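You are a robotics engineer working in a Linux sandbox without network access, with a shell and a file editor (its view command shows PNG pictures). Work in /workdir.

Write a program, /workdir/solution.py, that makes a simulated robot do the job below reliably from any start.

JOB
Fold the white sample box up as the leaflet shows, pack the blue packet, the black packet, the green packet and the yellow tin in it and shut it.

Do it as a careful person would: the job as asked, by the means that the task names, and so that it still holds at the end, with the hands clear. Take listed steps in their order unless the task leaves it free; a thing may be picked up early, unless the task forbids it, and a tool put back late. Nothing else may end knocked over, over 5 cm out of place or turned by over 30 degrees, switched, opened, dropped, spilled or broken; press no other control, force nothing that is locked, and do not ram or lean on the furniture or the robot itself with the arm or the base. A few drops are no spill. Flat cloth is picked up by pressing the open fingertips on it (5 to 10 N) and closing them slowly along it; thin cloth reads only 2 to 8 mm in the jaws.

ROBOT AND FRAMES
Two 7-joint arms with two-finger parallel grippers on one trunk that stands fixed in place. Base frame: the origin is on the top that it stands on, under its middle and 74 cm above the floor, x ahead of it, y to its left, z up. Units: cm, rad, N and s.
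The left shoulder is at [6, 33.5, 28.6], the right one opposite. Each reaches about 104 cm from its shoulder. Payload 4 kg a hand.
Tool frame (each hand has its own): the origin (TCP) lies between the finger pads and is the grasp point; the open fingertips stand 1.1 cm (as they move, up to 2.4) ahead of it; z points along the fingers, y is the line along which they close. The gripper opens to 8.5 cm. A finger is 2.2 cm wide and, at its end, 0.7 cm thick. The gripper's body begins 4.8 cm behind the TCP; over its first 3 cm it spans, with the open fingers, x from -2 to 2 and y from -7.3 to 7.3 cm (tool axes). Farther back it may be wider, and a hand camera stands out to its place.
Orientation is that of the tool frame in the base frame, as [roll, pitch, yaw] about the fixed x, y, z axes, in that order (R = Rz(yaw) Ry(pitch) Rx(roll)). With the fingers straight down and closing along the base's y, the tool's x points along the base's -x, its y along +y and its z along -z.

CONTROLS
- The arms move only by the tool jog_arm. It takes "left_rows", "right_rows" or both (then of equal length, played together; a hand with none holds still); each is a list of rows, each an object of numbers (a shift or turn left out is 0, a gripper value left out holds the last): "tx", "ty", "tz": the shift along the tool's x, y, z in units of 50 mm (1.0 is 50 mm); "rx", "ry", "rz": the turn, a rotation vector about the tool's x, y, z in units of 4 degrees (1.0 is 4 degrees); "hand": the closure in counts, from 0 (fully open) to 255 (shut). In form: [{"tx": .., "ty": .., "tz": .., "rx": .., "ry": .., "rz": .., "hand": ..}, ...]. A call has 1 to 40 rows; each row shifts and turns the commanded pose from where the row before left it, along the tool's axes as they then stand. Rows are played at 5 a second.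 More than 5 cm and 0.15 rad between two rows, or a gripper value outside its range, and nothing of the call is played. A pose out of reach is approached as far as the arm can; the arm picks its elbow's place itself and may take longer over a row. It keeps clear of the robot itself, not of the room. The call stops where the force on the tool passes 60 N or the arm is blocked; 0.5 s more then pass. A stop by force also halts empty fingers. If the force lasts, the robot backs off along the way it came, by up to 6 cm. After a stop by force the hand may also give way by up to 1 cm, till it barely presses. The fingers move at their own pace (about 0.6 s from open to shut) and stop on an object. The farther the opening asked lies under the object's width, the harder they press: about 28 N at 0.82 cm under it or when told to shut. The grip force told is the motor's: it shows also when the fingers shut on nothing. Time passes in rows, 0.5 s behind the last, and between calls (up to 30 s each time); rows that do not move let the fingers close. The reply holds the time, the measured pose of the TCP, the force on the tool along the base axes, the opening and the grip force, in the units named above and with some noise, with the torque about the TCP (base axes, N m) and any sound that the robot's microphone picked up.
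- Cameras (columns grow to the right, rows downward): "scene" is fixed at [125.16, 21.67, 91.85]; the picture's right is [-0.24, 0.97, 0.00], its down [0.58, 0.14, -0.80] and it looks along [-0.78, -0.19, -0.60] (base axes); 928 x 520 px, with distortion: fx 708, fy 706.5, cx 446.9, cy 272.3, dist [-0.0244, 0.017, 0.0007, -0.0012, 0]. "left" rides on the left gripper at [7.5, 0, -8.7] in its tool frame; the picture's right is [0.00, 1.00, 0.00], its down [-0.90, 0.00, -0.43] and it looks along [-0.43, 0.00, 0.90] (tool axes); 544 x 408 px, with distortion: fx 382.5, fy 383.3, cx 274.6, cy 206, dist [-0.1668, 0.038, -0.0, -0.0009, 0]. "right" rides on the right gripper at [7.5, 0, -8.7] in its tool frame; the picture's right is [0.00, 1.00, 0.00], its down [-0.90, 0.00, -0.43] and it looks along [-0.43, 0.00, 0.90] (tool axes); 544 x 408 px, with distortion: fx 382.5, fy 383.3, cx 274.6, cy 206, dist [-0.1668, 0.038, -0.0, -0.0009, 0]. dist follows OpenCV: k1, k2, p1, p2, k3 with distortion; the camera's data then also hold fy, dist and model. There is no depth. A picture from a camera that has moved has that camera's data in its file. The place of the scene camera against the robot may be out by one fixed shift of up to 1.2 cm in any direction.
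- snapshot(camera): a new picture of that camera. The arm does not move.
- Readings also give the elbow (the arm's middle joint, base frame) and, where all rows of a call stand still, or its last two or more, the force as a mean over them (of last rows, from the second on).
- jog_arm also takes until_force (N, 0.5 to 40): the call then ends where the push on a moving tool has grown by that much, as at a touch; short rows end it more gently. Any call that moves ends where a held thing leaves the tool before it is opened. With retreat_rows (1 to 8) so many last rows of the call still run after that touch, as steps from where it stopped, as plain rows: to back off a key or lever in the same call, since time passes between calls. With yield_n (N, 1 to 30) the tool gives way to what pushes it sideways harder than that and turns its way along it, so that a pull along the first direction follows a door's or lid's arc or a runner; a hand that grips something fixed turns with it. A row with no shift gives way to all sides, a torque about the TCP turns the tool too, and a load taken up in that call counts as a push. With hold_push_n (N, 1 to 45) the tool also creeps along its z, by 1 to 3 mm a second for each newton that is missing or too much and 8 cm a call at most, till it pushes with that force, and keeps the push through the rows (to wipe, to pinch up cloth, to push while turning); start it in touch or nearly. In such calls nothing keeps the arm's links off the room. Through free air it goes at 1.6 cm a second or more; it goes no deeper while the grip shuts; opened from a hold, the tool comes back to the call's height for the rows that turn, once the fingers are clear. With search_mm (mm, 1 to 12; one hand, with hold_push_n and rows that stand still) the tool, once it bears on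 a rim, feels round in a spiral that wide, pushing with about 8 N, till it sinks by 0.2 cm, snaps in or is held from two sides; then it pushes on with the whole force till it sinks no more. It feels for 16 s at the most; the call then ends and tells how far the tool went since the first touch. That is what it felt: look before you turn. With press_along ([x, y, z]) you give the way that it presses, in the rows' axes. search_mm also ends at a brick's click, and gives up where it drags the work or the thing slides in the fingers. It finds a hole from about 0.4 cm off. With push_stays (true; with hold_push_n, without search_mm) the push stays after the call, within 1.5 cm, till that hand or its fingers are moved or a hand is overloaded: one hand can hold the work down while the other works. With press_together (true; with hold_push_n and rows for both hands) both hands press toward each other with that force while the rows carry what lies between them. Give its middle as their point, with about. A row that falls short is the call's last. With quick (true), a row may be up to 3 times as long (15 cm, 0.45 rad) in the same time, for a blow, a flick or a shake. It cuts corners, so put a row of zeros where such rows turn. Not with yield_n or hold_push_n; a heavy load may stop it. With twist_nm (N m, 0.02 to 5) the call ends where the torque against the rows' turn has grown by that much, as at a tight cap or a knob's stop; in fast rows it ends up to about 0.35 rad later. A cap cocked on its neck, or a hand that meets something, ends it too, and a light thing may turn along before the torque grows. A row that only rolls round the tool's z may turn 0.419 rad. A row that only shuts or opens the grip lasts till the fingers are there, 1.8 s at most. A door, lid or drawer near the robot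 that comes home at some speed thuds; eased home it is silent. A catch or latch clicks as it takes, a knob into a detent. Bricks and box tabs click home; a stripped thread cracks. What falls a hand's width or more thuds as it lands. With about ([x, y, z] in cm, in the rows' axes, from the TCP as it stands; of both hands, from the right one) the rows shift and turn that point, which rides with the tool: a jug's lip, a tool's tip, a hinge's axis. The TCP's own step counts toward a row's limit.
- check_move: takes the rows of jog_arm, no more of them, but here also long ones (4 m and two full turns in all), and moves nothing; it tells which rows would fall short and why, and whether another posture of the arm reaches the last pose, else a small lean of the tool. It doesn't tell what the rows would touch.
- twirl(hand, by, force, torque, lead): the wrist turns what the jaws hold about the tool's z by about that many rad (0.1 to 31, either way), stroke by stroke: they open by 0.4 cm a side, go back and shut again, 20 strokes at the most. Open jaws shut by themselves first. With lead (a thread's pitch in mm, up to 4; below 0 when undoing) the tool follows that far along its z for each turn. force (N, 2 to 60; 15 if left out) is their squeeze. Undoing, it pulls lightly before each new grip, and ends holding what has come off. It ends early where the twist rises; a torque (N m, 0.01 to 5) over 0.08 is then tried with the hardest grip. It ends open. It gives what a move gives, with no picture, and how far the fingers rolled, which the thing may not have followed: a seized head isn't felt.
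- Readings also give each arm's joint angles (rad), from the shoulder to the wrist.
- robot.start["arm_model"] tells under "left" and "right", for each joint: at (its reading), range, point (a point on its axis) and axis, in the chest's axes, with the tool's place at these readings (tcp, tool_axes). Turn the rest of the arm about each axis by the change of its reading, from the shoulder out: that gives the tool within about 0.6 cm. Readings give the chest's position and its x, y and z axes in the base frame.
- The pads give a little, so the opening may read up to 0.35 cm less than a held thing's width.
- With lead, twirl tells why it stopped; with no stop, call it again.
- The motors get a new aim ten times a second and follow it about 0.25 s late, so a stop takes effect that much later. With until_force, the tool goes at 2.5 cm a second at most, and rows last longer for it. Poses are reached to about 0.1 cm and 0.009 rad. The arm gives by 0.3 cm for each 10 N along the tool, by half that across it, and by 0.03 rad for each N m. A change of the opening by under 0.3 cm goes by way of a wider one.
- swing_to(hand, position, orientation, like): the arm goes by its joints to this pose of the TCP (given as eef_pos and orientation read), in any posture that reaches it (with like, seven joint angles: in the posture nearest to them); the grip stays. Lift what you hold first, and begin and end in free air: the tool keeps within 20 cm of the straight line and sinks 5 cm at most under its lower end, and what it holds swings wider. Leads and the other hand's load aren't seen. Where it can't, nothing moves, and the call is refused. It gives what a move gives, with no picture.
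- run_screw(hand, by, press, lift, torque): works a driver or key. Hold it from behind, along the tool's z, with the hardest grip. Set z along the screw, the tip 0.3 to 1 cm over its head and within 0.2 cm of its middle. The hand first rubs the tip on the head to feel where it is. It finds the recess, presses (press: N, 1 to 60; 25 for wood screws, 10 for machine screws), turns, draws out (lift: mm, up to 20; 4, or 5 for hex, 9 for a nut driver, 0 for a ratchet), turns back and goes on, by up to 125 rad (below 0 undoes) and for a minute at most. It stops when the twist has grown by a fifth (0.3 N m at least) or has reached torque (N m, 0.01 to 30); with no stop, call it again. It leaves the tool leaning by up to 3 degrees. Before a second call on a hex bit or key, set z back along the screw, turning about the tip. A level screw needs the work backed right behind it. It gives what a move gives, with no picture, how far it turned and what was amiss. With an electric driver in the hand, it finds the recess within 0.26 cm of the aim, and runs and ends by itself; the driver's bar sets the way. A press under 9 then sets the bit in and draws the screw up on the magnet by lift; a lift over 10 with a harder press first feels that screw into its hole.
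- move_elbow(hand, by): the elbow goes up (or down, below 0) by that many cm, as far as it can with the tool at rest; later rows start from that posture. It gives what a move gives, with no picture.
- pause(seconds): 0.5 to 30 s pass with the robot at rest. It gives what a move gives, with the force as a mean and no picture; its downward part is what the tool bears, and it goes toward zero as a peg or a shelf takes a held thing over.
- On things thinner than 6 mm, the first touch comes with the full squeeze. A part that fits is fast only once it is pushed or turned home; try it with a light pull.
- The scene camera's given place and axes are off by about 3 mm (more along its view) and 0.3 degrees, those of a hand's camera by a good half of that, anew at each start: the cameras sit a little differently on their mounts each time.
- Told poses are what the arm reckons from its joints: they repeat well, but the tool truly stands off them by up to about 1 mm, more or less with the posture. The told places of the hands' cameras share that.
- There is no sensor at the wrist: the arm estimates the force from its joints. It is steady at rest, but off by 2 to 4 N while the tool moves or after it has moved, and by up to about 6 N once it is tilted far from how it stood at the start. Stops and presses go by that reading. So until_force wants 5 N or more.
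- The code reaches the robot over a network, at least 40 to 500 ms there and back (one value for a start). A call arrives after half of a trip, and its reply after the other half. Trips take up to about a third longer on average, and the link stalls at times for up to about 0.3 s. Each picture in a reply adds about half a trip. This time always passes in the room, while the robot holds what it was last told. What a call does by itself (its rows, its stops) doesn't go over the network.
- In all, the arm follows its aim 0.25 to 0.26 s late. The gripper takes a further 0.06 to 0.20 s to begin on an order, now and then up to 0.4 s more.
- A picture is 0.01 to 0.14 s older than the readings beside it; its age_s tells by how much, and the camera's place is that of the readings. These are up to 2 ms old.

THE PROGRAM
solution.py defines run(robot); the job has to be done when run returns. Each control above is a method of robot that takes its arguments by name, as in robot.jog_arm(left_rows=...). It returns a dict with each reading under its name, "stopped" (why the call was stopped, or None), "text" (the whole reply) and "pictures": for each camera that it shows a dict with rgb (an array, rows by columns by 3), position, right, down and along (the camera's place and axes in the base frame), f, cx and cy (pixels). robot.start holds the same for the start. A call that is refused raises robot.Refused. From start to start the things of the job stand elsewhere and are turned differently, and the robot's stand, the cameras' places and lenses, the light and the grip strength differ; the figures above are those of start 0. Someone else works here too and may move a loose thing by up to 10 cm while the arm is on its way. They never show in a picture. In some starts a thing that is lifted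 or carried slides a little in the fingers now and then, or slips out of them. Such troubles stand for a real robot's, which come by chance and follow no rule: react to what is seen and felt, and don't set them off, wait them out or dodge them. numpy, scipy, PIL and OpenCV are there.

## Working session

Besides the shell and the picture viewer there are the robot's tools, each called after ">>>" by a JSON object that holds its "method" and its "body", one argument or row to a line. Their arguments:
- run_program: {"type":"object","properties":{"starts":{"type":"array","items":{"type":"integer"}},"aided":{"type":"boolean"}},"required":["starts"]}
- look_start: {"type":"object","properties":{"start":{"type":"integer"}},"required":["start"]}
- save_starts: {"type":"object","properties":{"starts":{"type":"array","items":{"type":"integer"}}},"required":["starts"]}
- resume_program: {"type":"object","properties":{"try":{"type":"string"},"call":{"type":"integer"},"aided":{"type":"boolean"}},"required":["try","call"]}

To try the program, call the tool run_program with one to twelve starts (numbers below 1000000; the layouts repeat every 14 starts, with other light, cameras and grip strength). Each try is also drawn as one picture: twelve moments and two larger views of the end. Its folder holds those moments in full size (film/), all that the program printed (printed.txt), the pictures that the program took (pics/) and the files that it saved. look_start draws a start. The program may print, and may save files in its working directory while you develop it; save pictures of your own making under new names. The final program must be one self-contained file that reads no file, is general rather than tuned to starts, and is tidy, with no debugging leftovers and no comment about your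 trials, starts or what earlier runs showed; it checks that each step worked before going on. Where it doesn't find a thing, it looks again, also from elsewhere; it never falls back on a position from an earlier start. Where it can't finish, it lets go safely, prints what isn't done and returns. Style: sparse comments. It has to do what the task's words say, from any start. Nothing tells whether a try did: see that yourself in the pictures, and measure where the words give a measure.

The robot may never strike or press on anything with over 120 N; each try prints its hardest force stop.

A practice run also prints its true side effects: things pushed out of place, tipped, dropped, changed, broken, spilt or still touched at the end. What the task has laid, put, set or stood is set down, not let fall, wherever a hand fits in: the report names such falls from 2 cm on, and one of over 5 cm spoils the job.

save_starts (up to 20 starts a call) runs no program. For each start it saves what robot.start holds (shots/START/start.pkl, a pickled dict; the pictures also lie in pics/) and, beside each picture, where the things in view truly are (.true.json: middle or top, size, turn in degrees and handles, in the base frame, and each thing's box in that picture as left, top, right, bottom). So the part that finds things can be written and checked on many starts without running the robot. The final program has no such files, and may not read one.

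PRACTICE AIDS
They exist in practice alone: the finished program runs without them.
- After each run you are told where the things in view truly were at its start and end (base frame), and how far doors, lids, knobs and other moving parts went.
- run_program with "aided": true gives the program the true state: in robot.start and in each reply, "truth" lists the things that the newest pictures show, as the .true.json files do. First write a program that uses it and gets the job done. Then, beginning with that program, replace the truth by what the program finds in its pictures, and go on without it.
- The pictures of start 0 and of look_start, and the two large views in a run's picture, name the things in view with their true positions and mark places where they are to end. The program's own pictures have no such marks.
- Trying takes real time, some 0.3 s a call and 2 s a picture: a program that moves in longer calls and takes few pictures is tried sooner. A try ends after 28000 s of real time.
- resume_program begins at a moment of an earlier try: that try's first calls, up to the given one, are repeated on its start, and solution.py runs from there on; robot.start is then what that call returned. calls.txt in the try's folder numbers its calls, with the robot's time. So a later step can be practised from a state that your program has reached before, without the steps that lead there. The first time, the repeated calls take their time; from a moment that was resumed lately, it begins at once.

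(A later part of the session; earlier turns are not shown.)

```bash
cd /workdir && ls && ls src dev && wc -l src/*.py solution.py && cat dev/build.sh && cat dev/last.sh && ls runs | tail -5
```

```text
dev
pics
runs
shots
solution.py
src
start0
dev:
a.txt
build.sh
data.py
e.py
e1.py
e2.py
e3.py
e4.py
e5.py
e6.py
e7.py
e8.py
ed.py
last.sh
lib0.py
lib1.py
lib2.py
maps.py
mont.py
off.py
ov.py
rect.py
rooms
sol036.py
steps.py
steps_v1.py
t.py
t2.py
t3.py
t4.py
t5.py
tmap.py
tmap2.py
util.py
v.png
v0.png
v10.png
v2.png
v6.png
w.png

src:
a_base.py
b_rig.py
c_model.py
d_vision.py
dbg.py
e.py
e_steps.py
f_plan.py
g_job.py
   166 src/a_base.py
   229 src/b_rig.py
    87 src/c_model.py
   339 src/d_vision.py
   104 src/dbg.py
    84 src/e.py
   352 src/e_steps.py
   202 src/f_plan.py
   427 src/g_job.py
  1907 solution.py
  3897 total
# build.sh [final | RESUME STOP]
cd /workdir/src
cat a_base.py b_rig.py c_model.py d_vision.py e_steps.py f_plan.py g_job.py > ../solution.py
if [ "$1" != final ]; then cat dbg.py >> ../solution.py; echo "RESUME, STOP, VERBOSE = ${1:-None}, ${2:-None}, ${3:-None}" >> ../solution.py; fi
python3 -m py_compile ../solution.py; rm -rf ../__pycache__
cd /workdir/runs; date; n=$(ls -d */ | tail -1 | cut -c1-3); for d in ${n}_*/; do echo "== $d"; cat $d/log.txt | cut -c1-${1:-220}; done
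036_start4
036_start7
037_start7
038_start7
039_start7
```

```bash
cd /workdir/src && cat a_base.py b_rig.py
```

```text
"""Fold the sample box, pack the four things in it and shut it. Units: cm, N; hinge and yaw angles in degrees."""
import itertools
from collections import Counter, namedtuple

import cv2
import numpy as np
from scipy import ndimage, sparse
from scipy.sparse.csgraph import dijkstra
from scipy.spatial import cKDTree
from scipy.spatial.transform import Rotation

X, Y, Z = np.eye(3)
HANDS = ('left', 'right')
OTHER = {'left': 'right', 'right': 'left'}
OPEN = 8.5


class Trouble(Exception):
    pass


def need(condition, complaint):
    if not condition:
        raise Trouble(complaint)


# ---------------------------------------------------------------- geometry

def sin(a):
    return np.sin(np.radians(a))


def cos(a):
    return np.cos(np.radians(a))


def norm(v):
    return np.linalg.norm(v, axis=-1)


def wrap(a):
    return (a + 180) % 360 - 180


def polar(a):
    return np.array([cos(a), sin(a)])


def spin(axis, angle):
    """Rotation matrices about a unit axis, for one angle or an array of them (rad)."""
    k = np.cross(np.eye(3), axis)
    angle = np.asarray(angle, float)[..., None, None]
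    return np.eye(3) + np.sin(angle) * k + (1 - np.cos(angle)) * (k @ k)


def turn_between(a, b):
    return Rotation.from_matrix(a.T @ b).as_rotvec()


def facing(z, x):
    """Tool axes with the fingers along z and the camera on the side of x."""
    z = z / norm(z)
    y = np.cross(z, x)
    y = y / norm(y)
    return np.stack([np.cross(y, z), y, z], 1)


def down(toward, lean):
    return toward * sin(lean) - Z * cos(lean)


def to_base(place, p, R=None):
    """Carry points (or a pose) from a frame on the table, place = (x, y, yaw), into the base frame."""
    place = np.asarray(place, float)
    B = spin(Z, np.radians(place[..., 2]))
    p = (B @ np.asarray(p, float)[..., None])[..., 0] + place * [1, 1, 0]
    return p if R is None else (p, B @ R)


def placed(place, poses):
    """Poses, given as (position, axes, gap[, force]) in a frame on the table, in the base frame."""
    return [(*to_base(place, *pose[:2]), pose[2], *(to_base((0, 0, place[2]), f) for f in pose[3:])) for pose in poses]


def to_local(place, p):
    place = np.asarray(place, float)
    return ((p - place * [1, 1, 0])[..., None, :] @ spin(Z, np.radians(place[..., 2])))[..., 0, :]


# ---------------------------------------------------------------- arm model

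UPPER, FORE, WRIST = 42.08, 31.43, 30.95
SIDE = {'left': 1, 'right': -1}
SHOULDER = {h: np.array([6, 33.5 * s, 28.6]) for h, s in SIDE.items()}
JOINT_SIGNS = {h: np.array([-s, 1, s, 1, s, 1, s]) for h, s in SIDE.items()}
JOINT_STIFFNESS = np.array([950] * 4 + [620] * 3) * 100
TOOL_GIVE = np.array([.017, .017, .03])
FLIP = np.diag([-1., -1, 1])
RADII = np.array([1.2, 1.2, 1.9, 1.9, 2.3, 2.3, 4.2, 2.6, 2.6, 4.5, 4.7, 4.7, 4.9, 4.5, 4.5, 4.8, 5.5, 5, 5, 5])
HAND_BALLS = 13
HAND, ARM = slice(HAND_BALLS), slice(HAND_BALLS, None)
COLUMNS = ((0, 0, 5.5, 14), (0, 0, 2.5, 150), (6, 33.5, 5.2, 34), (6, -33.5, 5.2, 34))


def tip_ahead(gap):
    return np.sqrt(5.7 ** 2 - (gap / 2 - .55) ** 2) - 3.29


def posture(hand, p, R):
    """Joint angles with the elbow up, each counted right-handed about its link."""
    v = p - WRIST * R[..., 2] - SHOULDER[hand]
    j1 = np.arctan2(v[..., 1], v[..., 0])
    j4 = np.arccos(np.clip((norm(v) ** 2 - UPPER ** 2 - FORE ** 2) / (2 * UPPER * FORE), -1, 1))
    j2 = np.arctan2(norm(v[..., :2]), v[..., 2]) - np.arctan2(FORE * np.sin(j4), UPPER + FORE * np.cos(j4))
    M = np.swapaxes(spin(Z, j1) @ spin(Y, j2 + j4), -1, -2) @ R @ FLIP
    return np.stack([j1, j2, 0 * j1, j4, np.arctan2(M[..., 1, 2], M[..., 0, 2]),
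                     np.arccos(np.clip(M[..., 2, 2], -1, 1)), np.arctan2(M[..., 2, 1], -M[..., 2, 0])], -1)


def forward(hand, q):
    """Tool pose and the joints' (point, axis) pairs."""
    p, R, joints = SHOULDER[hand], np.eye(3), []
    for i, length in enumerate((0, 0, UPPER, 0, FORE, 0, WRIST)):
        axis = Y if i % 2 else Z
        joints.append((p, R @ axis))
        R = R @ spin(axis, q[..., i])
        p = p + length * R[..., 2]
    return p, R @ FLIP, joints


def hand_balls(gap):
    tip = tip_ahead(gap)
    fingers = [(0, s * y, z) for y, z in ((gap / 2 + .2, tip - 1.2), (gap / 2 + 1.2, tip - 5.1), (4.5, -6.7))
               for s in (-1, 1)]
    return np.array(fingers + [(0, 0, -9), (7.3, 0, -10.3), (6, 0, -14), (-.5, 0, -14), (0, 0, -19.5),
                               (0, 0, -25), (0, 0, -WRIST)])


def balls(hand, p, R, gap):
    """Centres of the balls (RADII) that stand for an arm, and its joint angles."""
    q = posture(hand, p, R)
    tool = p[..., None, :] + hand_balls(gap) @ np.swapaxes(R, -1, -2)
    lean = np.sin(q[..., 1])
    elbow = SHOULDER[hand] + UPPER * np.stack([lean * np.cos(q[..., 0]), lean * np.sin(q[..., 0]),
                                               np.cos(q[..., 1])], -1)
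    links = [tool[..., -1, :] * (1 - u) + elbow * u for u in (.25, .5, .75, 1)]
    links += [elbow * (1 - u) + SHOULDER[hand] * u for u in (.22, .44, .66)]
    return np.concatenate([tool, np.stack(links, -2)], -2), q


def joint_margin(q):
    """Roughly the travel that is left before a joint's limit or a singular posture."""
    return np.minimum.reduce([(q[..., 3] - .42) * 9, (2.5 - q[..., 3]) * 20, (2.02 - q[..., 5]) * 25,
                              (q[..., 5] - .2) * 25, (2.2 - abs(q[..., 0])) * 25, (2.2 - abs(q[..., 4])) * 25])


def apart(a, b, which_a=slice(None), which_b=slice(None)):
    a, b = a[..., which_a, :], b[..., which_b, :]
    squares = (a * a).sum(-1)[..., None] + (b * b).sum(-1)[..., None, :] - 2 * a @ np.swapaxes(b, -1, -2)
    return (np.sqrt(np.maximum(squares, 0)) - RADII[which_a, None] - RADII[which_b]).min((-1, -2))


def from_columns(points):
    return np.min([np.maximum(norm(points[..., :2] - (x, y)) - r, points[..., 2] - top)
                   for x, y, r, top in COLUMNS], 0)


# ---------------------------------------------------------------- moving the arms

class Rig:
    """Moves the hands along ways: lists of (position, axes[, gap[, force to exert]]) in the base frame."""

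    def __init__(self, robot):
        self.robot, self.room, self.heard = robot, None, ''
        self.reading = robot.start
        self.aim = {h: self.pose(h) for h in HANDS}
        self.carrying = False

    def call(self, control, **arguments):
        try:
            reply = getattr(self.robot, control)(**arguments)
        except self.robot.Refused as refusal:
            raise Trouble(f'{control} was refused: {refusal}')
        if 'left_eef_pos' in reply:
            self.reading = reply
        self.heard += ''.join(line for line in reply['text'].split('\n') if 'heard' in line)
        return reply

    def pose(self, hand):
        return (np.array(self.reading[hand + '_eef_pos'], float),
                Rotation.from_euler('xyz', self.reading[hand + '_orientation']).as_matrix())

    def joints(self, hand):
        return JOINT_SIGNS[hand] * self.reading[hand + '_joint angles']

    def gap(self, hand):
        return float(np.clip(self.reading[hand + '_finger_gap'], 0, OPEN))

    def body(self, hand):
        return balls(hand, *self.pose(hand), self.gap(hand))[0]

    def give(self, hand):
        """The tool's compliance matrix, cm per N."""
        p, R, joints = forward(hand, self.joints(hand))
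        J = np.array([np.cross(axis, p - point) for point, axis in joints]).T
        return J / JOINT_STIFFNESS @ J.T + R * TOOL_GIVE @ R.T

    def lag(self, hand):
        return self.aim[hand][0] - self.pose(hand)[0]

    def wait(self, seconds):
        self.call('pause', seconds=seconds)

    def picture(self, camera):
        return self.call('snapshot', camera=camera)['pictures'][camera]

    def rows(self, ways, step, turn):
        rows, at = {h: [] for h in ways}, {h: self.aim[h] for h in ways}
        for k in range(max(map(len, ways.values()))):
            goals = {h: way[min(k, len(way) - 1)] for h, way in ways.items()}
            n = int(max(max(norm(g[0] - at[h][0]) / step, norm(turn_between(at[h][1], g[1])) / turn)
                        for h, g in goals.items())) + 1
            for h, goal in goals.items():
                p, R = at[h]
                shift, rotation = (goal[0] - p) / n, turn_between(R, goal[1]) / n
                for _ in range(n):
                    values = np.r_[R.T @ shift / 5, np.degrees(rotation) / 4].tolist()
                    row = dict(zip(('tx', 'ty', 'tz', 'rx', 'ry', 'rz'), values))
                    if len(goal) > 2 and goal[2] is not None:
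                        row['hand'] = float(np.clip(255 * (1 - goal[2] / OPEN), 0, 255))
                    rows[h].append(row)
                    R = R @ Rotation.from_rotvec(rotation).as_matrix()
                at[h] = goal[:2]
        return rows, at

    def play(self, ways, step=4.5, turn=.145, **options):
        """Returns why the move stopped early, or None."""
        ways = {h: [(w[0] + self.give(h) @ w[3], *w[1:3]) if len(w) > 3 else w for w in way]
                for h, way in ways.items()}
        rows, ends = self.rows(ways, step, turn)
        for i in range(0, len(next(iter(rows.values()))), 40):
            reply = self.call('jog_arm', **{h + '_rows': r[i:i + 40] for h, r in rows.items()}, **options)
            stop = reply['stopped']
            if not stop and 'out of reach' in reply['text']:
                stop = 'out of reach'
            if stop:
                self.aim.update({h: self.pose(h) for h in ways})
                return stop
        self.aim.update(ends)
        return None

    def go(self, hand, way, step=1., turn=.12):
        """Follow a way to its end; a card that leaves the fingers only interrupts it."""
        for _ in range(4):
            stop = self.play({hand: way}, step, turn)
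            if not stop or 'left the tool' not in stop:
                break
            p = self.pose(hand)[0]
            way = way[min(int(np.argmin([norm(w[0] - p) for w in way])) + 1, len(way) - 1):]
        need(not stop, f'the {hand} hand stopped: {stop}')

    def grip(self, hand, gap):
        self.go(hand, [(*self.aim[hand], gap)] * 3)
        return self.gap(hand)

    def press(self, hand, touch, force):
        """Bear down at a pose, deeper or less deep till the arm gives as it does under that force."""
        for _ in range(3):
            self.go(hand, [(*touch[:3], -force * Z)], .4)
            miss = self.pose(hand)[0][2] - touch[0][2]
            if abs(miss) < .1 * force * self.give(hand)[2, 2]:
                return
            touch = (touch[0] + np.clip(miss, -.4, .4) * Z, *touch[1:])

    def lower(self, hand, goal):
        """Descend by feel."""
        self.aim[hand] = self.pose(hand)
        stop = self.play({hand: [goal]}, .5, until_force=12)
        need(not stop, f'the {hand} hand met something on its way down')

    def rise(self, hand, height):
        p, R = self.pose(hand)
        if p[2] < height - .5:
            top = np.r_[p[:2], height]
            self.go(hand, [(p, R), (within_reach(hand, top, R), R)], 3)

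    def disentangle(self, height):
        """Raise both hands; one that is hemmed in first steps away from what is nearest."""
        for _ in range(4):
            for hand in HANDS:
                try:
                    self.rise(hand, height)
                except Trouble:
                    p, R = self.pose(hand)
                    steps = p + [np.r_[3 * polar(a), 1] for a in range(0, 360, 30)]
                    centres, free = self.leeway(hand, steps, np.array([R] * len(steps)), self.gap(hand))
                    free = np.minimum(free, apart(centres, self.body(OTHER[hand])[None]))
                    self.play({hand: [(steps[free.argmax()], R)]}, 1, until_force=15)

    def route(self, hand, start, goal, height, roll, straight):
        """Up, over and down, unwinding the wrist the way that its limit allows."""
        ends = [(within_reach(hand, np.r_[p[:2], max(p[2], height)], R), R) for p, R in (start, goal[:2])]
        qa, qb = (posture(hand, *end) for end in ends)
        qa[6] += 2 * np.pi * np.round((roll - qa[6]) / (2 * np.pi))
        n = int(max(norm(ends[1][0] - ends[0][0]) / 3.6, abs(qb - qa).max() / .115)) + 2
        u = np.linspace(0, 1, n)[:, None]
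        p, R, _ = forward(hand, qa + (qb - qa) * u)
        line = ends[0][0] + (ends[1][0] - ends[0][0]) * u
        p = line if straight else np.c_[p[:, :2], line[:, 2]]
        up, fall = (np.linspace(a, b, int(norm(b - a) / 4.2) + 2)
                    for a, b in ((start[0], ends[0][0]), (ends[1][0], goal[0])))
        p = np.r_[up[1:-1], p, fall[1:]]
        R = np.array([start[1]] * (len(up) - 2) + list(R) + [goal[1]] * (len(fall) - 1))
        return np.r_[within_reach(hand, p[:-1], R[:-1]), p[-1:]], R

    def leeway(self, hand, p, R, gap):
        centres, q = balls(hand, p, R, gap)
        room = self.room.clearance(centres) if self.room else 9
        return centres, np.minimum(room, joint_margin(q) + 2)

    def travel(self, goals, height=9., straight=False):
        """Bring hands to their goals through free air, moving an idle one aside if need be."""
        best = None
        for legs in leg_orders(goals):
            plan = self.plan_legs(legs, height, straight)
            if best is None or plan[0] > best[0] + .3 * (best[0] > 0):
                best = plan
            if best[0] > 2:
                break
        need(best[0] > -.5, 'no free way for the arms')
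        for ways in best[1]:
            self.aim.update({h: self.pose(h) for h in ways})
            stop = self.play(ways)
            need(not stop, f'the arms stopped on their way: {stop}')
        for hand, goal in goals.items():
            self.straighten(hand)

    def plan_legs(self, legs, height, straight):
        at = {h: self.pose(h) for h in HANDS}
        roll = {h: self.joints(h)[6] for h in HANDS}
        gaps = {h: self.gap(h) for h in HANDS}
        worst, plan = 9, []
        for leg in legs:
            ways, swept = {}, {h: balls(h, *at[h], gaps[h])[0][None] for h in HANDS}
            for h, goal in leg.items():
                gap = goal[2] if len(goal) > 2 else None
                gaps[h] = gaps[h] if gap is None else gap
                options = []
                for level in [height] + [z for z in (16, 24, 32, 40) if z > height]:
                    p, R = self.route(h, at[h], goal, level, roll[h], straight and h == self.carrying)
                    centres, free = self.leeway(h, p, R, gaps[h])
                    unavoidable = min(free[0], free[-1], 3)
                    options.append((min(free.min() + 3 - max(unavoidable, 0), 3), -level, p, R, centres))
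                    if options[-1][0] >= 2.9:
                        break
                free, _, p, R, swept[h] = max(options, key=lambda o: o[:2])
                ways[h] = [(a, b, gap if a[2] >= min(height, p[-1, 2]) - .1 else None) for a, b in zip(p, R)]
                worst, at[h], roll[h] = min(worst, free), goal[:2], posture(h, *goal[:2])[6]
            steps = np.arange(max(map(len, swept.values())))
            between = apart(*(c[np.minimum(steps, len(c) - 1)] for c in swept.values()))
            between = between.min() - max(min(between[0], between[-1], 6) - 2.5, 0)
            worst = min(worst, max(between, between / 50))  # the robot itself keeps its arms from touching
            plan.append(ways)
        return worst, plan

    def straighten(self, hand):
        """Bring an elbow that has drifted back to where the plans expect it."""
        q = posture(hand, *self.pose(hand))
        elbow = self.body(hand)[HAND_BALLS + 3]
        if norm(elbow - self.reading[hand + '_elbow']) > 6 and abs(q[6]) < 2.9:
            self.call('move_elbow', hand=hand, by=20)
        self.aim[hand] = self.pose(hand)


def within_reach(hand, p, R):
    v = p - WRIST * R[..., 2] - SHOULDER[hand]
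    reach = np.sqrt(np.maximum(np.where(p[..., 2] > 12, 71, 73) ** 2 - v[..., 2] ** 2, 1))
    return p - v * [1, 1, 0] * np.maximum(1 - reach / norm(v[..., :2]), 0)[..., None]


def ready(hand):
    return np.array([40., 40 * SIDE[hand], 38]), facing(-Z, X)


def leg_orders(goals):
    yield [goals]
    if len(goals) == 2:
        for h in HANDS:
            yield [{h: goals[h]}, {OTHER[h]: goals[OTHER[h]]}]
    for h in goals:
        aside = {OTHER[h]: ready(OTHER[h])}
        rest = [{OTHER[h]: goals[OTHER[h]]}] if len(goals) == 2 else []
        yield [{**aside, h: goals[h]}] + rest
        yield [aside, {h: goals[h]}] + rest
```

```bash
cd /workdir/src && cat c_model.py e_steps.py
```

```text
# ---------------------------------------------------------------- the box and the things

# The box's frame: origin in the middle of its floor, x across, -y to the front wall, +y to the lid.
CARD = .3
SIGNS = (-1, 1)


def strip(y0, y1, half):
    return [(-half, y0), (half, y0), (half, y1), (-half, y1)]


def mirrored(outline, sx, sy=1):
    return [(sx * x, sy * y) for x, y in outline]


# name: parent, direction away from the hinge, the hinge's distance along it, outline on the flat blank
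PANELS = {
    'floor': (None, Y, 0, strip(-7.66, 7.66, 8.65)),
    'front': ('floor', -Y, 7.66, strip(-7.66, -12.78, 8.79)),
    'top': ('front', -Y, 12.78, strip(-12.78, -13.43, 8.4)),
    'inner': ('top', -Y, 13.43, strip(-13.43, -18.45, 8.15)),
    'back': ('floor', Y, 7.66, strip(7.66, 12.77, 8.7)),
    'lid': ('back', Y, 12.77, strip(12.77, 27.04, 8.19)),
    'flap': ('lid', Y, 27.04, [(-7.7, 27.04), (7.7, 27.04), (6.5, 31.25), (-6.5, 31.25)]),
    **{('side', s): ('floor', s * X, 8.65, mirrored([(8.65, -7.35), (13.74, -7.35), (13.74, 7.35), (8.65, 7.35)], s))
       for s in SIGNS},
    **{('ear', s, t): (('side', s), t * Y, 7.33,
                       mirrored([(8.95, 7.33), (13.55, 7.33), (13.55, 11.3), (12.55, 13.26), (8.95, 13.26)], s, t))
       for s in SIGNS for t in SIGNS},
    **{('wing', s): ('lid', s * X, 8.19, mirrored([(8.19, 13.4), (9.2, 13.6), (10.4, 14.8), (11.5, 16.3), (12.4, 18),
                                                    (12.4, 24.6), (8.19, 26.3)], s)) for s in SIGNS},
}
# name: length, width, height
THINGS = {'blue packet': (7, 3.6, 1.9), 'black packet': (6.6, 3, 1.7), 'green packet': (5.2, 4, 1.9),
          'yellow tin': (4.8, 4.8, 1.8)}
SLOTS = {'blue packet': (-3.2, -2.4), 'black packet': (3.4, 3.4), 'green packet': (3.1, -3.3), 'yellow tin': (-2.7, 4.3)}


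def panels(angles):
    """Each panel's mid-plane outline and inner normal in the box's frame."""
    frames, out = {None: (np.eye(3), np.zeros(3))}, {}
    for name, (parent, away, distance, outline) in PANELS.items():
        R, t = frames[parent]
        hinge, Q = away * distance + CARD / 2 * Z, spin(np.cross(away, Z), np.radians(angles.get(name, 0)))
        R, t = frames[name] = R @ Q, t + R @ (hinge - Q @ hinge)
        out[name] = np.c_[outline, np.full(len(outline), CARD / 2)] @ R.T + t, R[:, 2]
    return out


def edge_points(outline, spacing):
    return np.concatenate([np.linspace(a, b, int(norm(b - a) / spacing) + 1, endpoint=False)
                           for a, b in zip(outline, np.roll(outline, -1, 0))])


def box_points(angles, spacing=2.5):
    """Points on the edges of all panels and within the large ones."""
    shape = panels(angles)
    outlines = [mid for mid, _ in shape.values()]
    outlines += [(shape[k][0] + shape[k][0].mean(0)) / 2 for k in ('floor', 'lid')]
    points = np.concatenate([edge_points(outline, spacing) for outline in outlines])
    return points[np.unique(np.round(points / spacing * 2), axis=0, return_index=True)[1]]


def box_middle(angles):
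    return np.mean([mid.mean(0) for mid, _ in panels(angles).values()], 0) * [1, 1, 0] + 2 * Y


def from_thing(name, place, points):
    """Distance across the table from a thing's outline."""
    p, half = abs(to_local(place, points)[..., :2]), np.array(THINGS[name][:2]) / 2
    if 'tin' in name:
        return norm(p) - half[0]
    return norm(np.maximum(p - half, 0)) + np.minimum((p - half).max(-1), 0)


def footprint(name):
    a, b = np.array(THINGS[name][:2]) / 2
    if 'tin' in name:
        return np.array([a * polar(t) for t in range(0, 360, 20)])
    return np.array([(-a, -b), (a, -b), (a, b), (-a, b)])


def solid(name, place):
    outline = footprint(name)
    return to_base(place, np.concatenate([np.c_[outline, np.full(len(outline), z)] for z in (0, THINGS[name][2])]))


# ---------------------------------------------------------------- the folds, in the box's frame

Grasp = namedtuple('Grasp', 'p R width opening drawback')


def tip(point, R, gap=OPEN, edge=0., grip=None, push=(0, 0, 0)):
    """The pose that puts the fingertips' middle, plus edge, at point."""
    return np.asarray(point, float) - edge - R[:, 2] * tip_ahead(gap), R, gap if grip is None else grip, np.array(push)


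def nudge(point, toward, lean=0, gap=OPEN, push=(0, 0, 0)):
    """Both fingertips side by side, their leading edge at point, the camera trailing."""
    R = facing(down(toward, lean), -toward)
    return tip(point, R, gap, -1.1 * R[:, 0], push=push)


def raised(pose, by):
    return (pose[0] + by * Z, *pose[1:3])


def centres_of(poses):
    return np.array([p + hand_balls(gap) @ R.T for p, R, gap, *_ in poses])


def key_poses(poses):
    """The first pose and the few others that differ most, in their order."""
    shapes = centres_of(poses)[:, [0, 7, HAND_BALLS - 1]]
    chosen = [0]
    while True:
        away = norm(shapes[:, None] - shapes[chosen]).max(-1).min(-1)
        if away.max() < 4.5 or len(chosen) == 7:
            return [poses[i] for i in sorted(chosen)]
        chosen.append(away.argmax())


class Way:
    """One hand's part in a step: named stretches of poses, begun from a hover above the first."""

    def __init__(self, drawback=0., hover=7., foot=(0, 0), **stretches):
        self.stretches, self.drawback, self.foot = stretches, drawback, foot
        self.poses = [pose for stretch in stretches.values() for pose in stretch]
        self.hover = raised(self.poses[0], hover)
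        self.keys = key_poses([self.hover] + self.poses)
        self.centres = centres_of(self.poses)
        self.helpers = [None]

    def __getitem__(self, name):
        return self.stretches[name]

    def from_points(self, points):
        return (norm(self.centres[:, :, None] - points) - RADII[:HAND_BALLS, None]).min(initial=9)

    def low(self):
        """Points that outline where the hand comes down to the height of the things."""
        radii = np.broadcast_to(RADII[:HAND_BALLS], self.centres.shape[:2])
        low = self.centres[..., 2] - radii < 2.2
        return np.concatenate([self.centres[low] + radii[low][:, None] * d for d in (X, -X, Y, -Y)])


def holders(work, spots, away, standing, gap=0):
    """Ways for the other hand to press the blank down, clear of the working hand and the standing walls."""
    walls = box_points(standing, 1)
    walls, found = walls[walls[:, 2] > 1], []
    for lean, turn, side in itertools.product((0, 20, 35), (0, 45, -45, 90, -90), (1, -1)):
        back = spin(Z, np.radians(turn)) @ away
        R = facing(down(-back, lean), side * back)
        for rank, spot in enumerate(spots):
            touch = tip((*spot, CARD + 1.1 * sin(lean)), R, gap)
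            way = Way(lean / 60 + rank * .2, foot=spot, press=[raised(touch, .8), touch])
            if (way.from_points(walls) > .1 and (lean or side > 0)
                    and apart(work.centres, way.centres[1], HAND, HAND).min() > 2.4):
                found.append(way)
                break
    return sorted(found, key=lambda way: way.drawback)


class Step:
    """goal: the hinge angles that it leaves; least: what its own hinge has to measure then;
    halfway: shapes that a failure may leave; feet: points that need the table under them, and by how much."""
    feet, least, halfway, focus, manner = [], 0, [], (0, 0), {}

    def sweep(self, angles):
        before = box_points(angles)
        moved = [box_points({**angles, **{k: a * u + angles.get(k, 0) * (1 - u) for k, a in self.goal.items()}})
                 for u in (.5, 1)]
        points = np.concatenate([before] + moved)
        return points[np.unique(np.round(points / 2), axis=0, return_index=True)[1]]


class Crease(Step):
    """Lifts a flat panel by the friction on its edge, gets under it and overbends it, as it springs back."""

    def __init__(self, hinge, point, length, over, dwell, rest, least, spots, standing, gap=OPEN):
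        self.name, self.goal, self.least, self.dwell = hinge, {hinge: rest}, least, dwell
        self.out = out = PANELS[hinge][1]
        self.feet, self.focus = [(*point, -.5)], (0, 0 if point[1] < 10 else 17)
        self.radial = radial = lambda a: out * cos(a) + Z * sin(a)
        along = lambda a: Z * cos(a) - out * sin(a)

        def at(u, z, lean=0, push=(0, 0, 0)):
            return nudge((*point, z) + u * out, -out, lean, gap, push)

        def arc(a, r):
            return r * cos(a) + .15 * sin(a), .15 + r * sin(a) - .15 * cos(a)

        self.lifted = 30 if over else 52
        ways = dict(
            catch=[at(length + .9, 1), at(length + .8, 0, 0, -Z), at(length, 0, 0, -Z),
                   at(length, 0, 0, -12 * out - Z)],
            lift=[at(*arc(a, length), 0, -12 * radial(a) + 2 * along(a)) for a in (0, 4, 15, 30, 42, 52)
                  if a <= self.lifted],
            back=[at(*arc(self.lifted / 2.3, length)), at(length + .7, .9 if over else 1.5)])
        if over:
            ways['under'] = [at(length + .5, 0), at(length, 0, 0, -7 * out)] + [
                at(length * cos(a), length * (sin(a) - sin(8)), 0, -7 * radial(a) + 2 * along(a)) for a in (25, 42)]
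            ways['over'] = [at(length * cos(60), .6 * length, 8, -4 * out), at(*arc(90, .7 * length), 12, -5 * out)] + [
                at(*arc(a, .72 * length), np.clip(165 - a, 0, 12), 5.5 * along(a)) for a in np.linspace(105, over, 5)]
            ways['leave'] = [at(*arc(a, .75 * length), 12) for a in (145, 120) if a < over] + [
                at(*arc(90, .8 * length), 12), at(2, .9 * length, 12), at(3, 8, 12)]
        work = Way(**ways)
        work.helpers = holders(work, spots, -out, standing)
        self.works = [work]

    def perform(self, act, way):
        act.hold()
        caught = act.angles.get(self.name, 0) > 9
        for _ in range(0 if caught else 3):
            act.work(way['catch'][1:], .4)
            act.settle_on(way['catch'][-1], self.out)
            act.work(way['lift'], .35)
            caught = act.bears(way['lift'][-1], -self.radial(self.lifted)) > .4
            act.work(way['back'], .6)
            if caught:
                break
        if 'over' not in way.stretches:
            return need(caught, 'the edge slipped off the fingers')
        act.work(way['under'], .45)
        act.work(way['over'], .6)
        act.rig.wait(self.dwell)
        act.work(way['leave'], 1.2)


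class Ear(Step):
    """Turns an ear in with one finger while the other backs the side wall."""
    least = 68

    def __init__(self, s, t):
        self.name = ('ear', s, t)
        self.goal = {self.name: 86}

        def at(a, flip, z=1.3, u=.4, v=-.6):
            ear, inward = t * Y * cos(a) - s * X * sin(a), -t * Y * sin(a) - s * X * cos(a)
            corner = np.array([s * (8.65 + u + 1.1 * cos(a) + .35 * sin(a)), t * (7.33 + v), z])
            return tip(corner + ear * 1.65, facing(-Z, -flip * inward), 2.6)

        self.works = [Way(hover=6, near=[at(0, f, u=3), at(0, f, u=1.5)],
                          turn=[at(a, f) for a in range(0, 91, 15)] + [at(90, f, v=-3.3)],
                          leave=[at(90, f, v=0), at(90, f, v=2.5), at(90, f, 7, v=2.8)]) for f in SIGNS]
        spots = [(0, -13), (-3 * s, -13)] if t > 0 else [(0, 13), (0, 19)]
        for work in self.works:
            work.helpers = holders(work, spots, -t * Y, WALLS, 6)

    def perform(self, act, way):
        act.hold()
        act.work(way['near'], 2)
        act.work(way['turn'], .6)
        act.rig.wait(1.5)
        act.work(way['leave'], 1.2)


class Front(Step):
    """Pulls the front wall up, rolls the inner wall over the ears and presses its tabs into the floor."""
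    name, goal, least, feet = 'front', {'front': 90, 'top': 80, 'inner': 100}, 80, [(0, -7, 1.5)]
    halfway = [{'front': 47, 'top': 7, 'inner': 11}, {'front': 51, 'top': 40, 'inner': 62}]

    def __init__(self):
        self.works = [self.way(flip) for flip in SIGNS]
        for work in self.works:
            work.helpers = holders(work, [(0, 2.5), (0, 4)], Y, WALLS)

    @staticmethod
    def way(flip):
        def at(u, z, lean, gap, finger=0, grip=None):
            R = facing(down(Y, lean), flip * X)
            outward = R[:, 1] * np.sign(-R[1, 1])
            return tip((0, -7.66 - u, z), R, gap, finger * outward * gap / 2, grip)

        def pinch(a, lean, grip=0):
            return at(5.12 * cos(a) + .25 + 2.45 * sin(lean), .15 + 5.12 * sin(a) + 2.45 * cos(lean), lean, 0, 0, grip)

        def bear(lean, z, grip, y=0, push=0):
            R = facing(down(flip * X, lean), flip * X)
            return np.array([0, -7.16 + y, z]), R, grip, -push * Z

        return Way(
            hover=5,
            scoop=[at(11.8, 4, 25, 4.5, 1), at(11.6, .45, 25, 4.5, 1), at(10.3, .5, 25, 4.5, 1), at(8.6, 1.7, 25, 4.5, 1)]
            + [pinch(0, 25)] * 4,
            pull=[pinch(a, 25 - a / 3) for a in (15, 30, 45, 60, 75, 92)],
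            free=[pinch(75, 10), pinch(55, 25)] + [pinch(55, 25, 4.3)] * 3 + [at(9, 13, 22, 4.3), at(10.5, 12, 22, 4.3, -1)],
            roll=[at(u, z, 22, 4.3, -1) for u, z in ((8.5, 7.3), (5, 8), (2.5, 8.7), (0, 8.8), (-2, 8.1), (-3.2, 6.7))],
            tuck=[at(.35, z, lean, 3.9, 1) for z, lean in ((4.3, 22), (3, 12), (2.4, 0))],
            close=[at(.35, 2.4, 0, gap, 1) for gap in (3.1, 2.3, 1.5)],
            lean=[bear(0, 4.7, 1.5), bear(45, 4, 1.5), bear(45, 3.5, 1.5)],
            press=[bear(45, 3.5, .5)] * 3 + [bear(45, 2.9, .5, y, 32) for y in (0, -.4, .4, 0)],
            harder=[bear(45, 2.9, 0, 0, 32)] * 2 + [bear(45, 2.9, 0, y, 44) for y in (0, -.5, .5, 0)],
            ease=[bear(45, 2.9, 1.5, 0, 12)] * 2 + [bear(45, 3.5, 1.5)],
            leave=[bear(45, 3.5, 3)] * 2 + [bear(45, 5, 3.5), bear(45, 10, 3.5)])

    def perform(self, act, way):
        act.hold()
        if act.angles.get('front', 0) < 25:
            act.work(way['scoop'][1:2], 1.5)
            act.work(way['scoop'][2:], .5)
            need(act.rig.gap(act.worker) > .12, 'the inner wall is not between the fingers')
            act.work(way['pull'], .6)
            act.rig.wait(2)
            act.work(way['free'], 1.2)
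        act.rig.heard = ''
        act.hold()
        act.work(way['roll'][:1], 2)
        act.work(way['roll'][1:], .6)
        act.work(way['tuck'], .4)
        act.work(way['close'], .2)
        act.work(way['lean'], .6)
        for _ in range(3):
            act.work(way['press'], .25)
            act.work(way['harder'], .25)
            act.work(way['ease'], .4)
            if act.rig.heard.count('click') >= 2:
                break
        act.work(way['leave'], 1)
        need(act.rig.heard.count('click') >= 2, 'the tabs did not click home')


class Lid(Step):
    """Raises the back wall, tips the lid over its hinge, tucks the flap in and presses the lid level."""
    name, goal, least = 'lid', {'back': 90, 'lid': 90, 'flap': 90}, 84
    feet, manner = [(0, -7.6, 1.5), (0, 7.6, 1.5), (0, 0, 6.5)], {'tilts': (-20, -8), 'height': 26, 'count': 2}
    halfway = [{'back': 25, 'lid': 10}, {'back': 52, 'lid': 15}, {'back': 52, 'lid': 52}, {'back': 85, 'lid': 60}]

    def __init__(self):
        def rear(y, z, lean=30, push=(0, 0, 0)):
            return nudge((0, y, z), -Y, lean, push=push)

        def fore(y, z, lean=0, push=(0, 0, 0)):
            return nudge((0, y, z), Y, lean, push=push)

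        def swing(a):
            end = [7.66, .15] + 5.11 * polar(.7 * a) + 14.27 * polar(a)
            return rear(*(end + (1.3 + a / 80) * polar(a + 85)), 6, -2 * (Y * cos(a) + Z * sin(a)))

        def on_lid(a, s):
            return [7.66, 5.26] + s * polar(90 + a) + .15 * polar(a)

        def on_flap(short, a):
            return [7.66, 5.26] + 14.27 * polar(180 - short) + 2.2 * polar(180 - short + a) + .15 * polar(90 - short + a)

        work = Way(
            loosen=[rear(30.8, 1.2, 6), rear(28.6, 1.2, 6)] + [swing(a) for a in (0, 5, 12, 22, 35, 50, 65, 80)],
            back=[swing(a) for a in (65, 50, 35, 25, 15)] + [rear(31, 7, 20)],
            up=[rear(*p) for p in ((29, 4.5), (23.5, 4.5), (20.5, 10.3), (16, 14), (12.8, 14.3), (10, 11.5), (7.9, 8.6))],
            wait=[rear(9.5, 8.4)],
            start=[rear(*on_lid(a, 3.5), push=-3 * Y) for a in (5, 20)],
            tip=[rear(*on_lid(a, 3.5), push=-3 * Y) for a in (35, 45)] + [rear(*on_lid(60, 3.2), push=-3 * Y - 2 * Z)],
            pin=[rear(*on_lid(60, 1), push=-3 * Y - f * Z) for f in (6, 13)],
            leave=[rear(*on_lid(60, 1)), rear(9, 9)])
        pinches = [tip((0, -7.33, 2.6), facing(-Z, flip * X), 1, grip=3.5) for flip in SIGNS]
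        work.helpers = [Way(
            pinch=[pinch] + [(*pinch[:2], .45)] * 3,
            let_go=[pinch] * 3 + [raised(pinch, 5), (pinch[0] + 5 * Z - 6 * Y, *pinch[1:3]), fore(-13, 7)],
            stop=[fore(-12, 2), fore(-7.85, 2)],
            duck=[fore(-7.85, 2.5, 30)],
            reach=[fore(-12, 4, 30), fore(-12, 14, 15), fore(*on_flap(30, 59) + [-.7, 1.3], 15)],
            tuck=[fore(*on_flap(*pair), 15) for pair in ((30, 59), (26, 80), (22, 100), (17, 105), (12, 102))],
            over=[fore(-8, 7, 15), fore(-8, 11, 10), fore(-3, 11, 5)],
            press=[fore(-3, 7), fore(-3, 5.3, 0, -2 * Z)],
            leave=[fore(-3, 6.2), fore(-3, 10)]) for pinch in pinches]
        self.works = [work]

    def sweep(self, angles):
        return np.concatenate([box_points({**angles, 'back': a, 'lid': b}) for a, b in ((0, 0), (40, 10), (90, 0))])

    def perform(self, act, way):
        other = act.other
        act.help(other['pinch'])
        act.work(way['loosen'][1:2], .7)
        act.work(way['loosen'][2:], 1.2)
        act.rig.wait(2)
        act.work(way['back'], 1.2)
        act.work(way['up'], 1.2)
        act.rig.wait(2)
        act.work(way['wait'])
        act.help(other['let_go'], 3)
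        act.help(other['stop'], 1.2)
        act.work(way['start'], .6)
        act.help(other['duck'], .6)
        act.work(way['tip'], .6)
        act.work(way['pin'], .4)
        act.help(other['reach'], 2)
        act.help(other['tuck'], .4)
        act.help(other['over'], 1.2)
        act.help(other['press'], .5)
        act.rig.wait(3)
        act.work(way['leave'], .5)
        act.help(other['leave'][:1], .3)
        act.help(other['leave'][1:], 2)


def grasps(name):
    """Ways to hold a thing, in its own frame."""
    found = []
    rolls = range(0, 360, 45 if 'tin' in name else 90)
    for cant, lean, roll, spare in itertools.product((0, 14, -14), (0, 15, -15, 30, -30), rolls, (2.5, 1.2)):
        width = THINGS[name][roll % 180 == 0]
        R = spin(Z, np.radians(roll)) @ spin(X, np.radians(cant)) @ spin(Y, np.radians(lean)) @ facing(-Z, X)
        pose = tip((0, 0, .5 + .9 * abs(sin(lean)) + (width / 2 + .4) * abs(sin(cant))), R, width)
        drawback = abs(lean) / 30 + abs(cant) / 4 + 2 * (width > THINGS[name][1]) + 1.5 * (spare < 2)
        found.append(Grasp(pose[0], R, width, min(width + spare, OPEN), drawback))
    return sorted(found, key=lambda grasp: grasp.drawback)


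class Pack(Step):
    """Only tells the planner that a hand has to reach a thing's slot."""
    goal, feet = {}, [(0, 0, 4)]

    def __init__(self, name):
        self.name = name
        self.works = [Way(g.drawback, put=placed((*SLOTS[name], 90), [(g.p, g.R, g.width + .8)]))
                      for g in grasps(name) if g.drawback < .6 and abs(g.R[1, 1]) > .9]


WALLS = {**{('side', s): 88 for s in SIGNS}, **{('ear', s, t): 86 for s in SIGNS for t in SIGNS}}


def all_steps():
    """Groups in their order; within a group any order will do."""
    tray = {**WALLS, **Front.goal}
    wings = {('wing', s): 92 for s in SIGNS}
    return [
        [Crease(('side', s), (8.65 * s, 0), 5.1, 153, 5, 88, 80, [(-3 * s, 0), (-5 * s, 0)], {('side', -s): 88})
         for s in SIGNS],
        [Ear(s, t) for s in SIGNS for t in SIGNS],
        [Crease('inner', (0, -13.1), 5.53, 0, 0, 18, 0, [(0, -1), (0, 2.5)], WALLS)],
        [Front()],
        [Crease(('wing', s), (8.19 * s, 21.3), 4.22, 166, 2, 92, 84, [(-3 * s, 20), (-4.8 * s, 20)],
                {**tray, ('wing', -s): 92}, 4.5) for s in SIGNS]
        + [Crease('flap', (0, 27.04), 4.2, 112, 2, 59, 45, [(0, 18), (0, 16)], {**tray, **wings})],
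        *([Pack(name)] for name in THINGS),
        [Lid()]]
```

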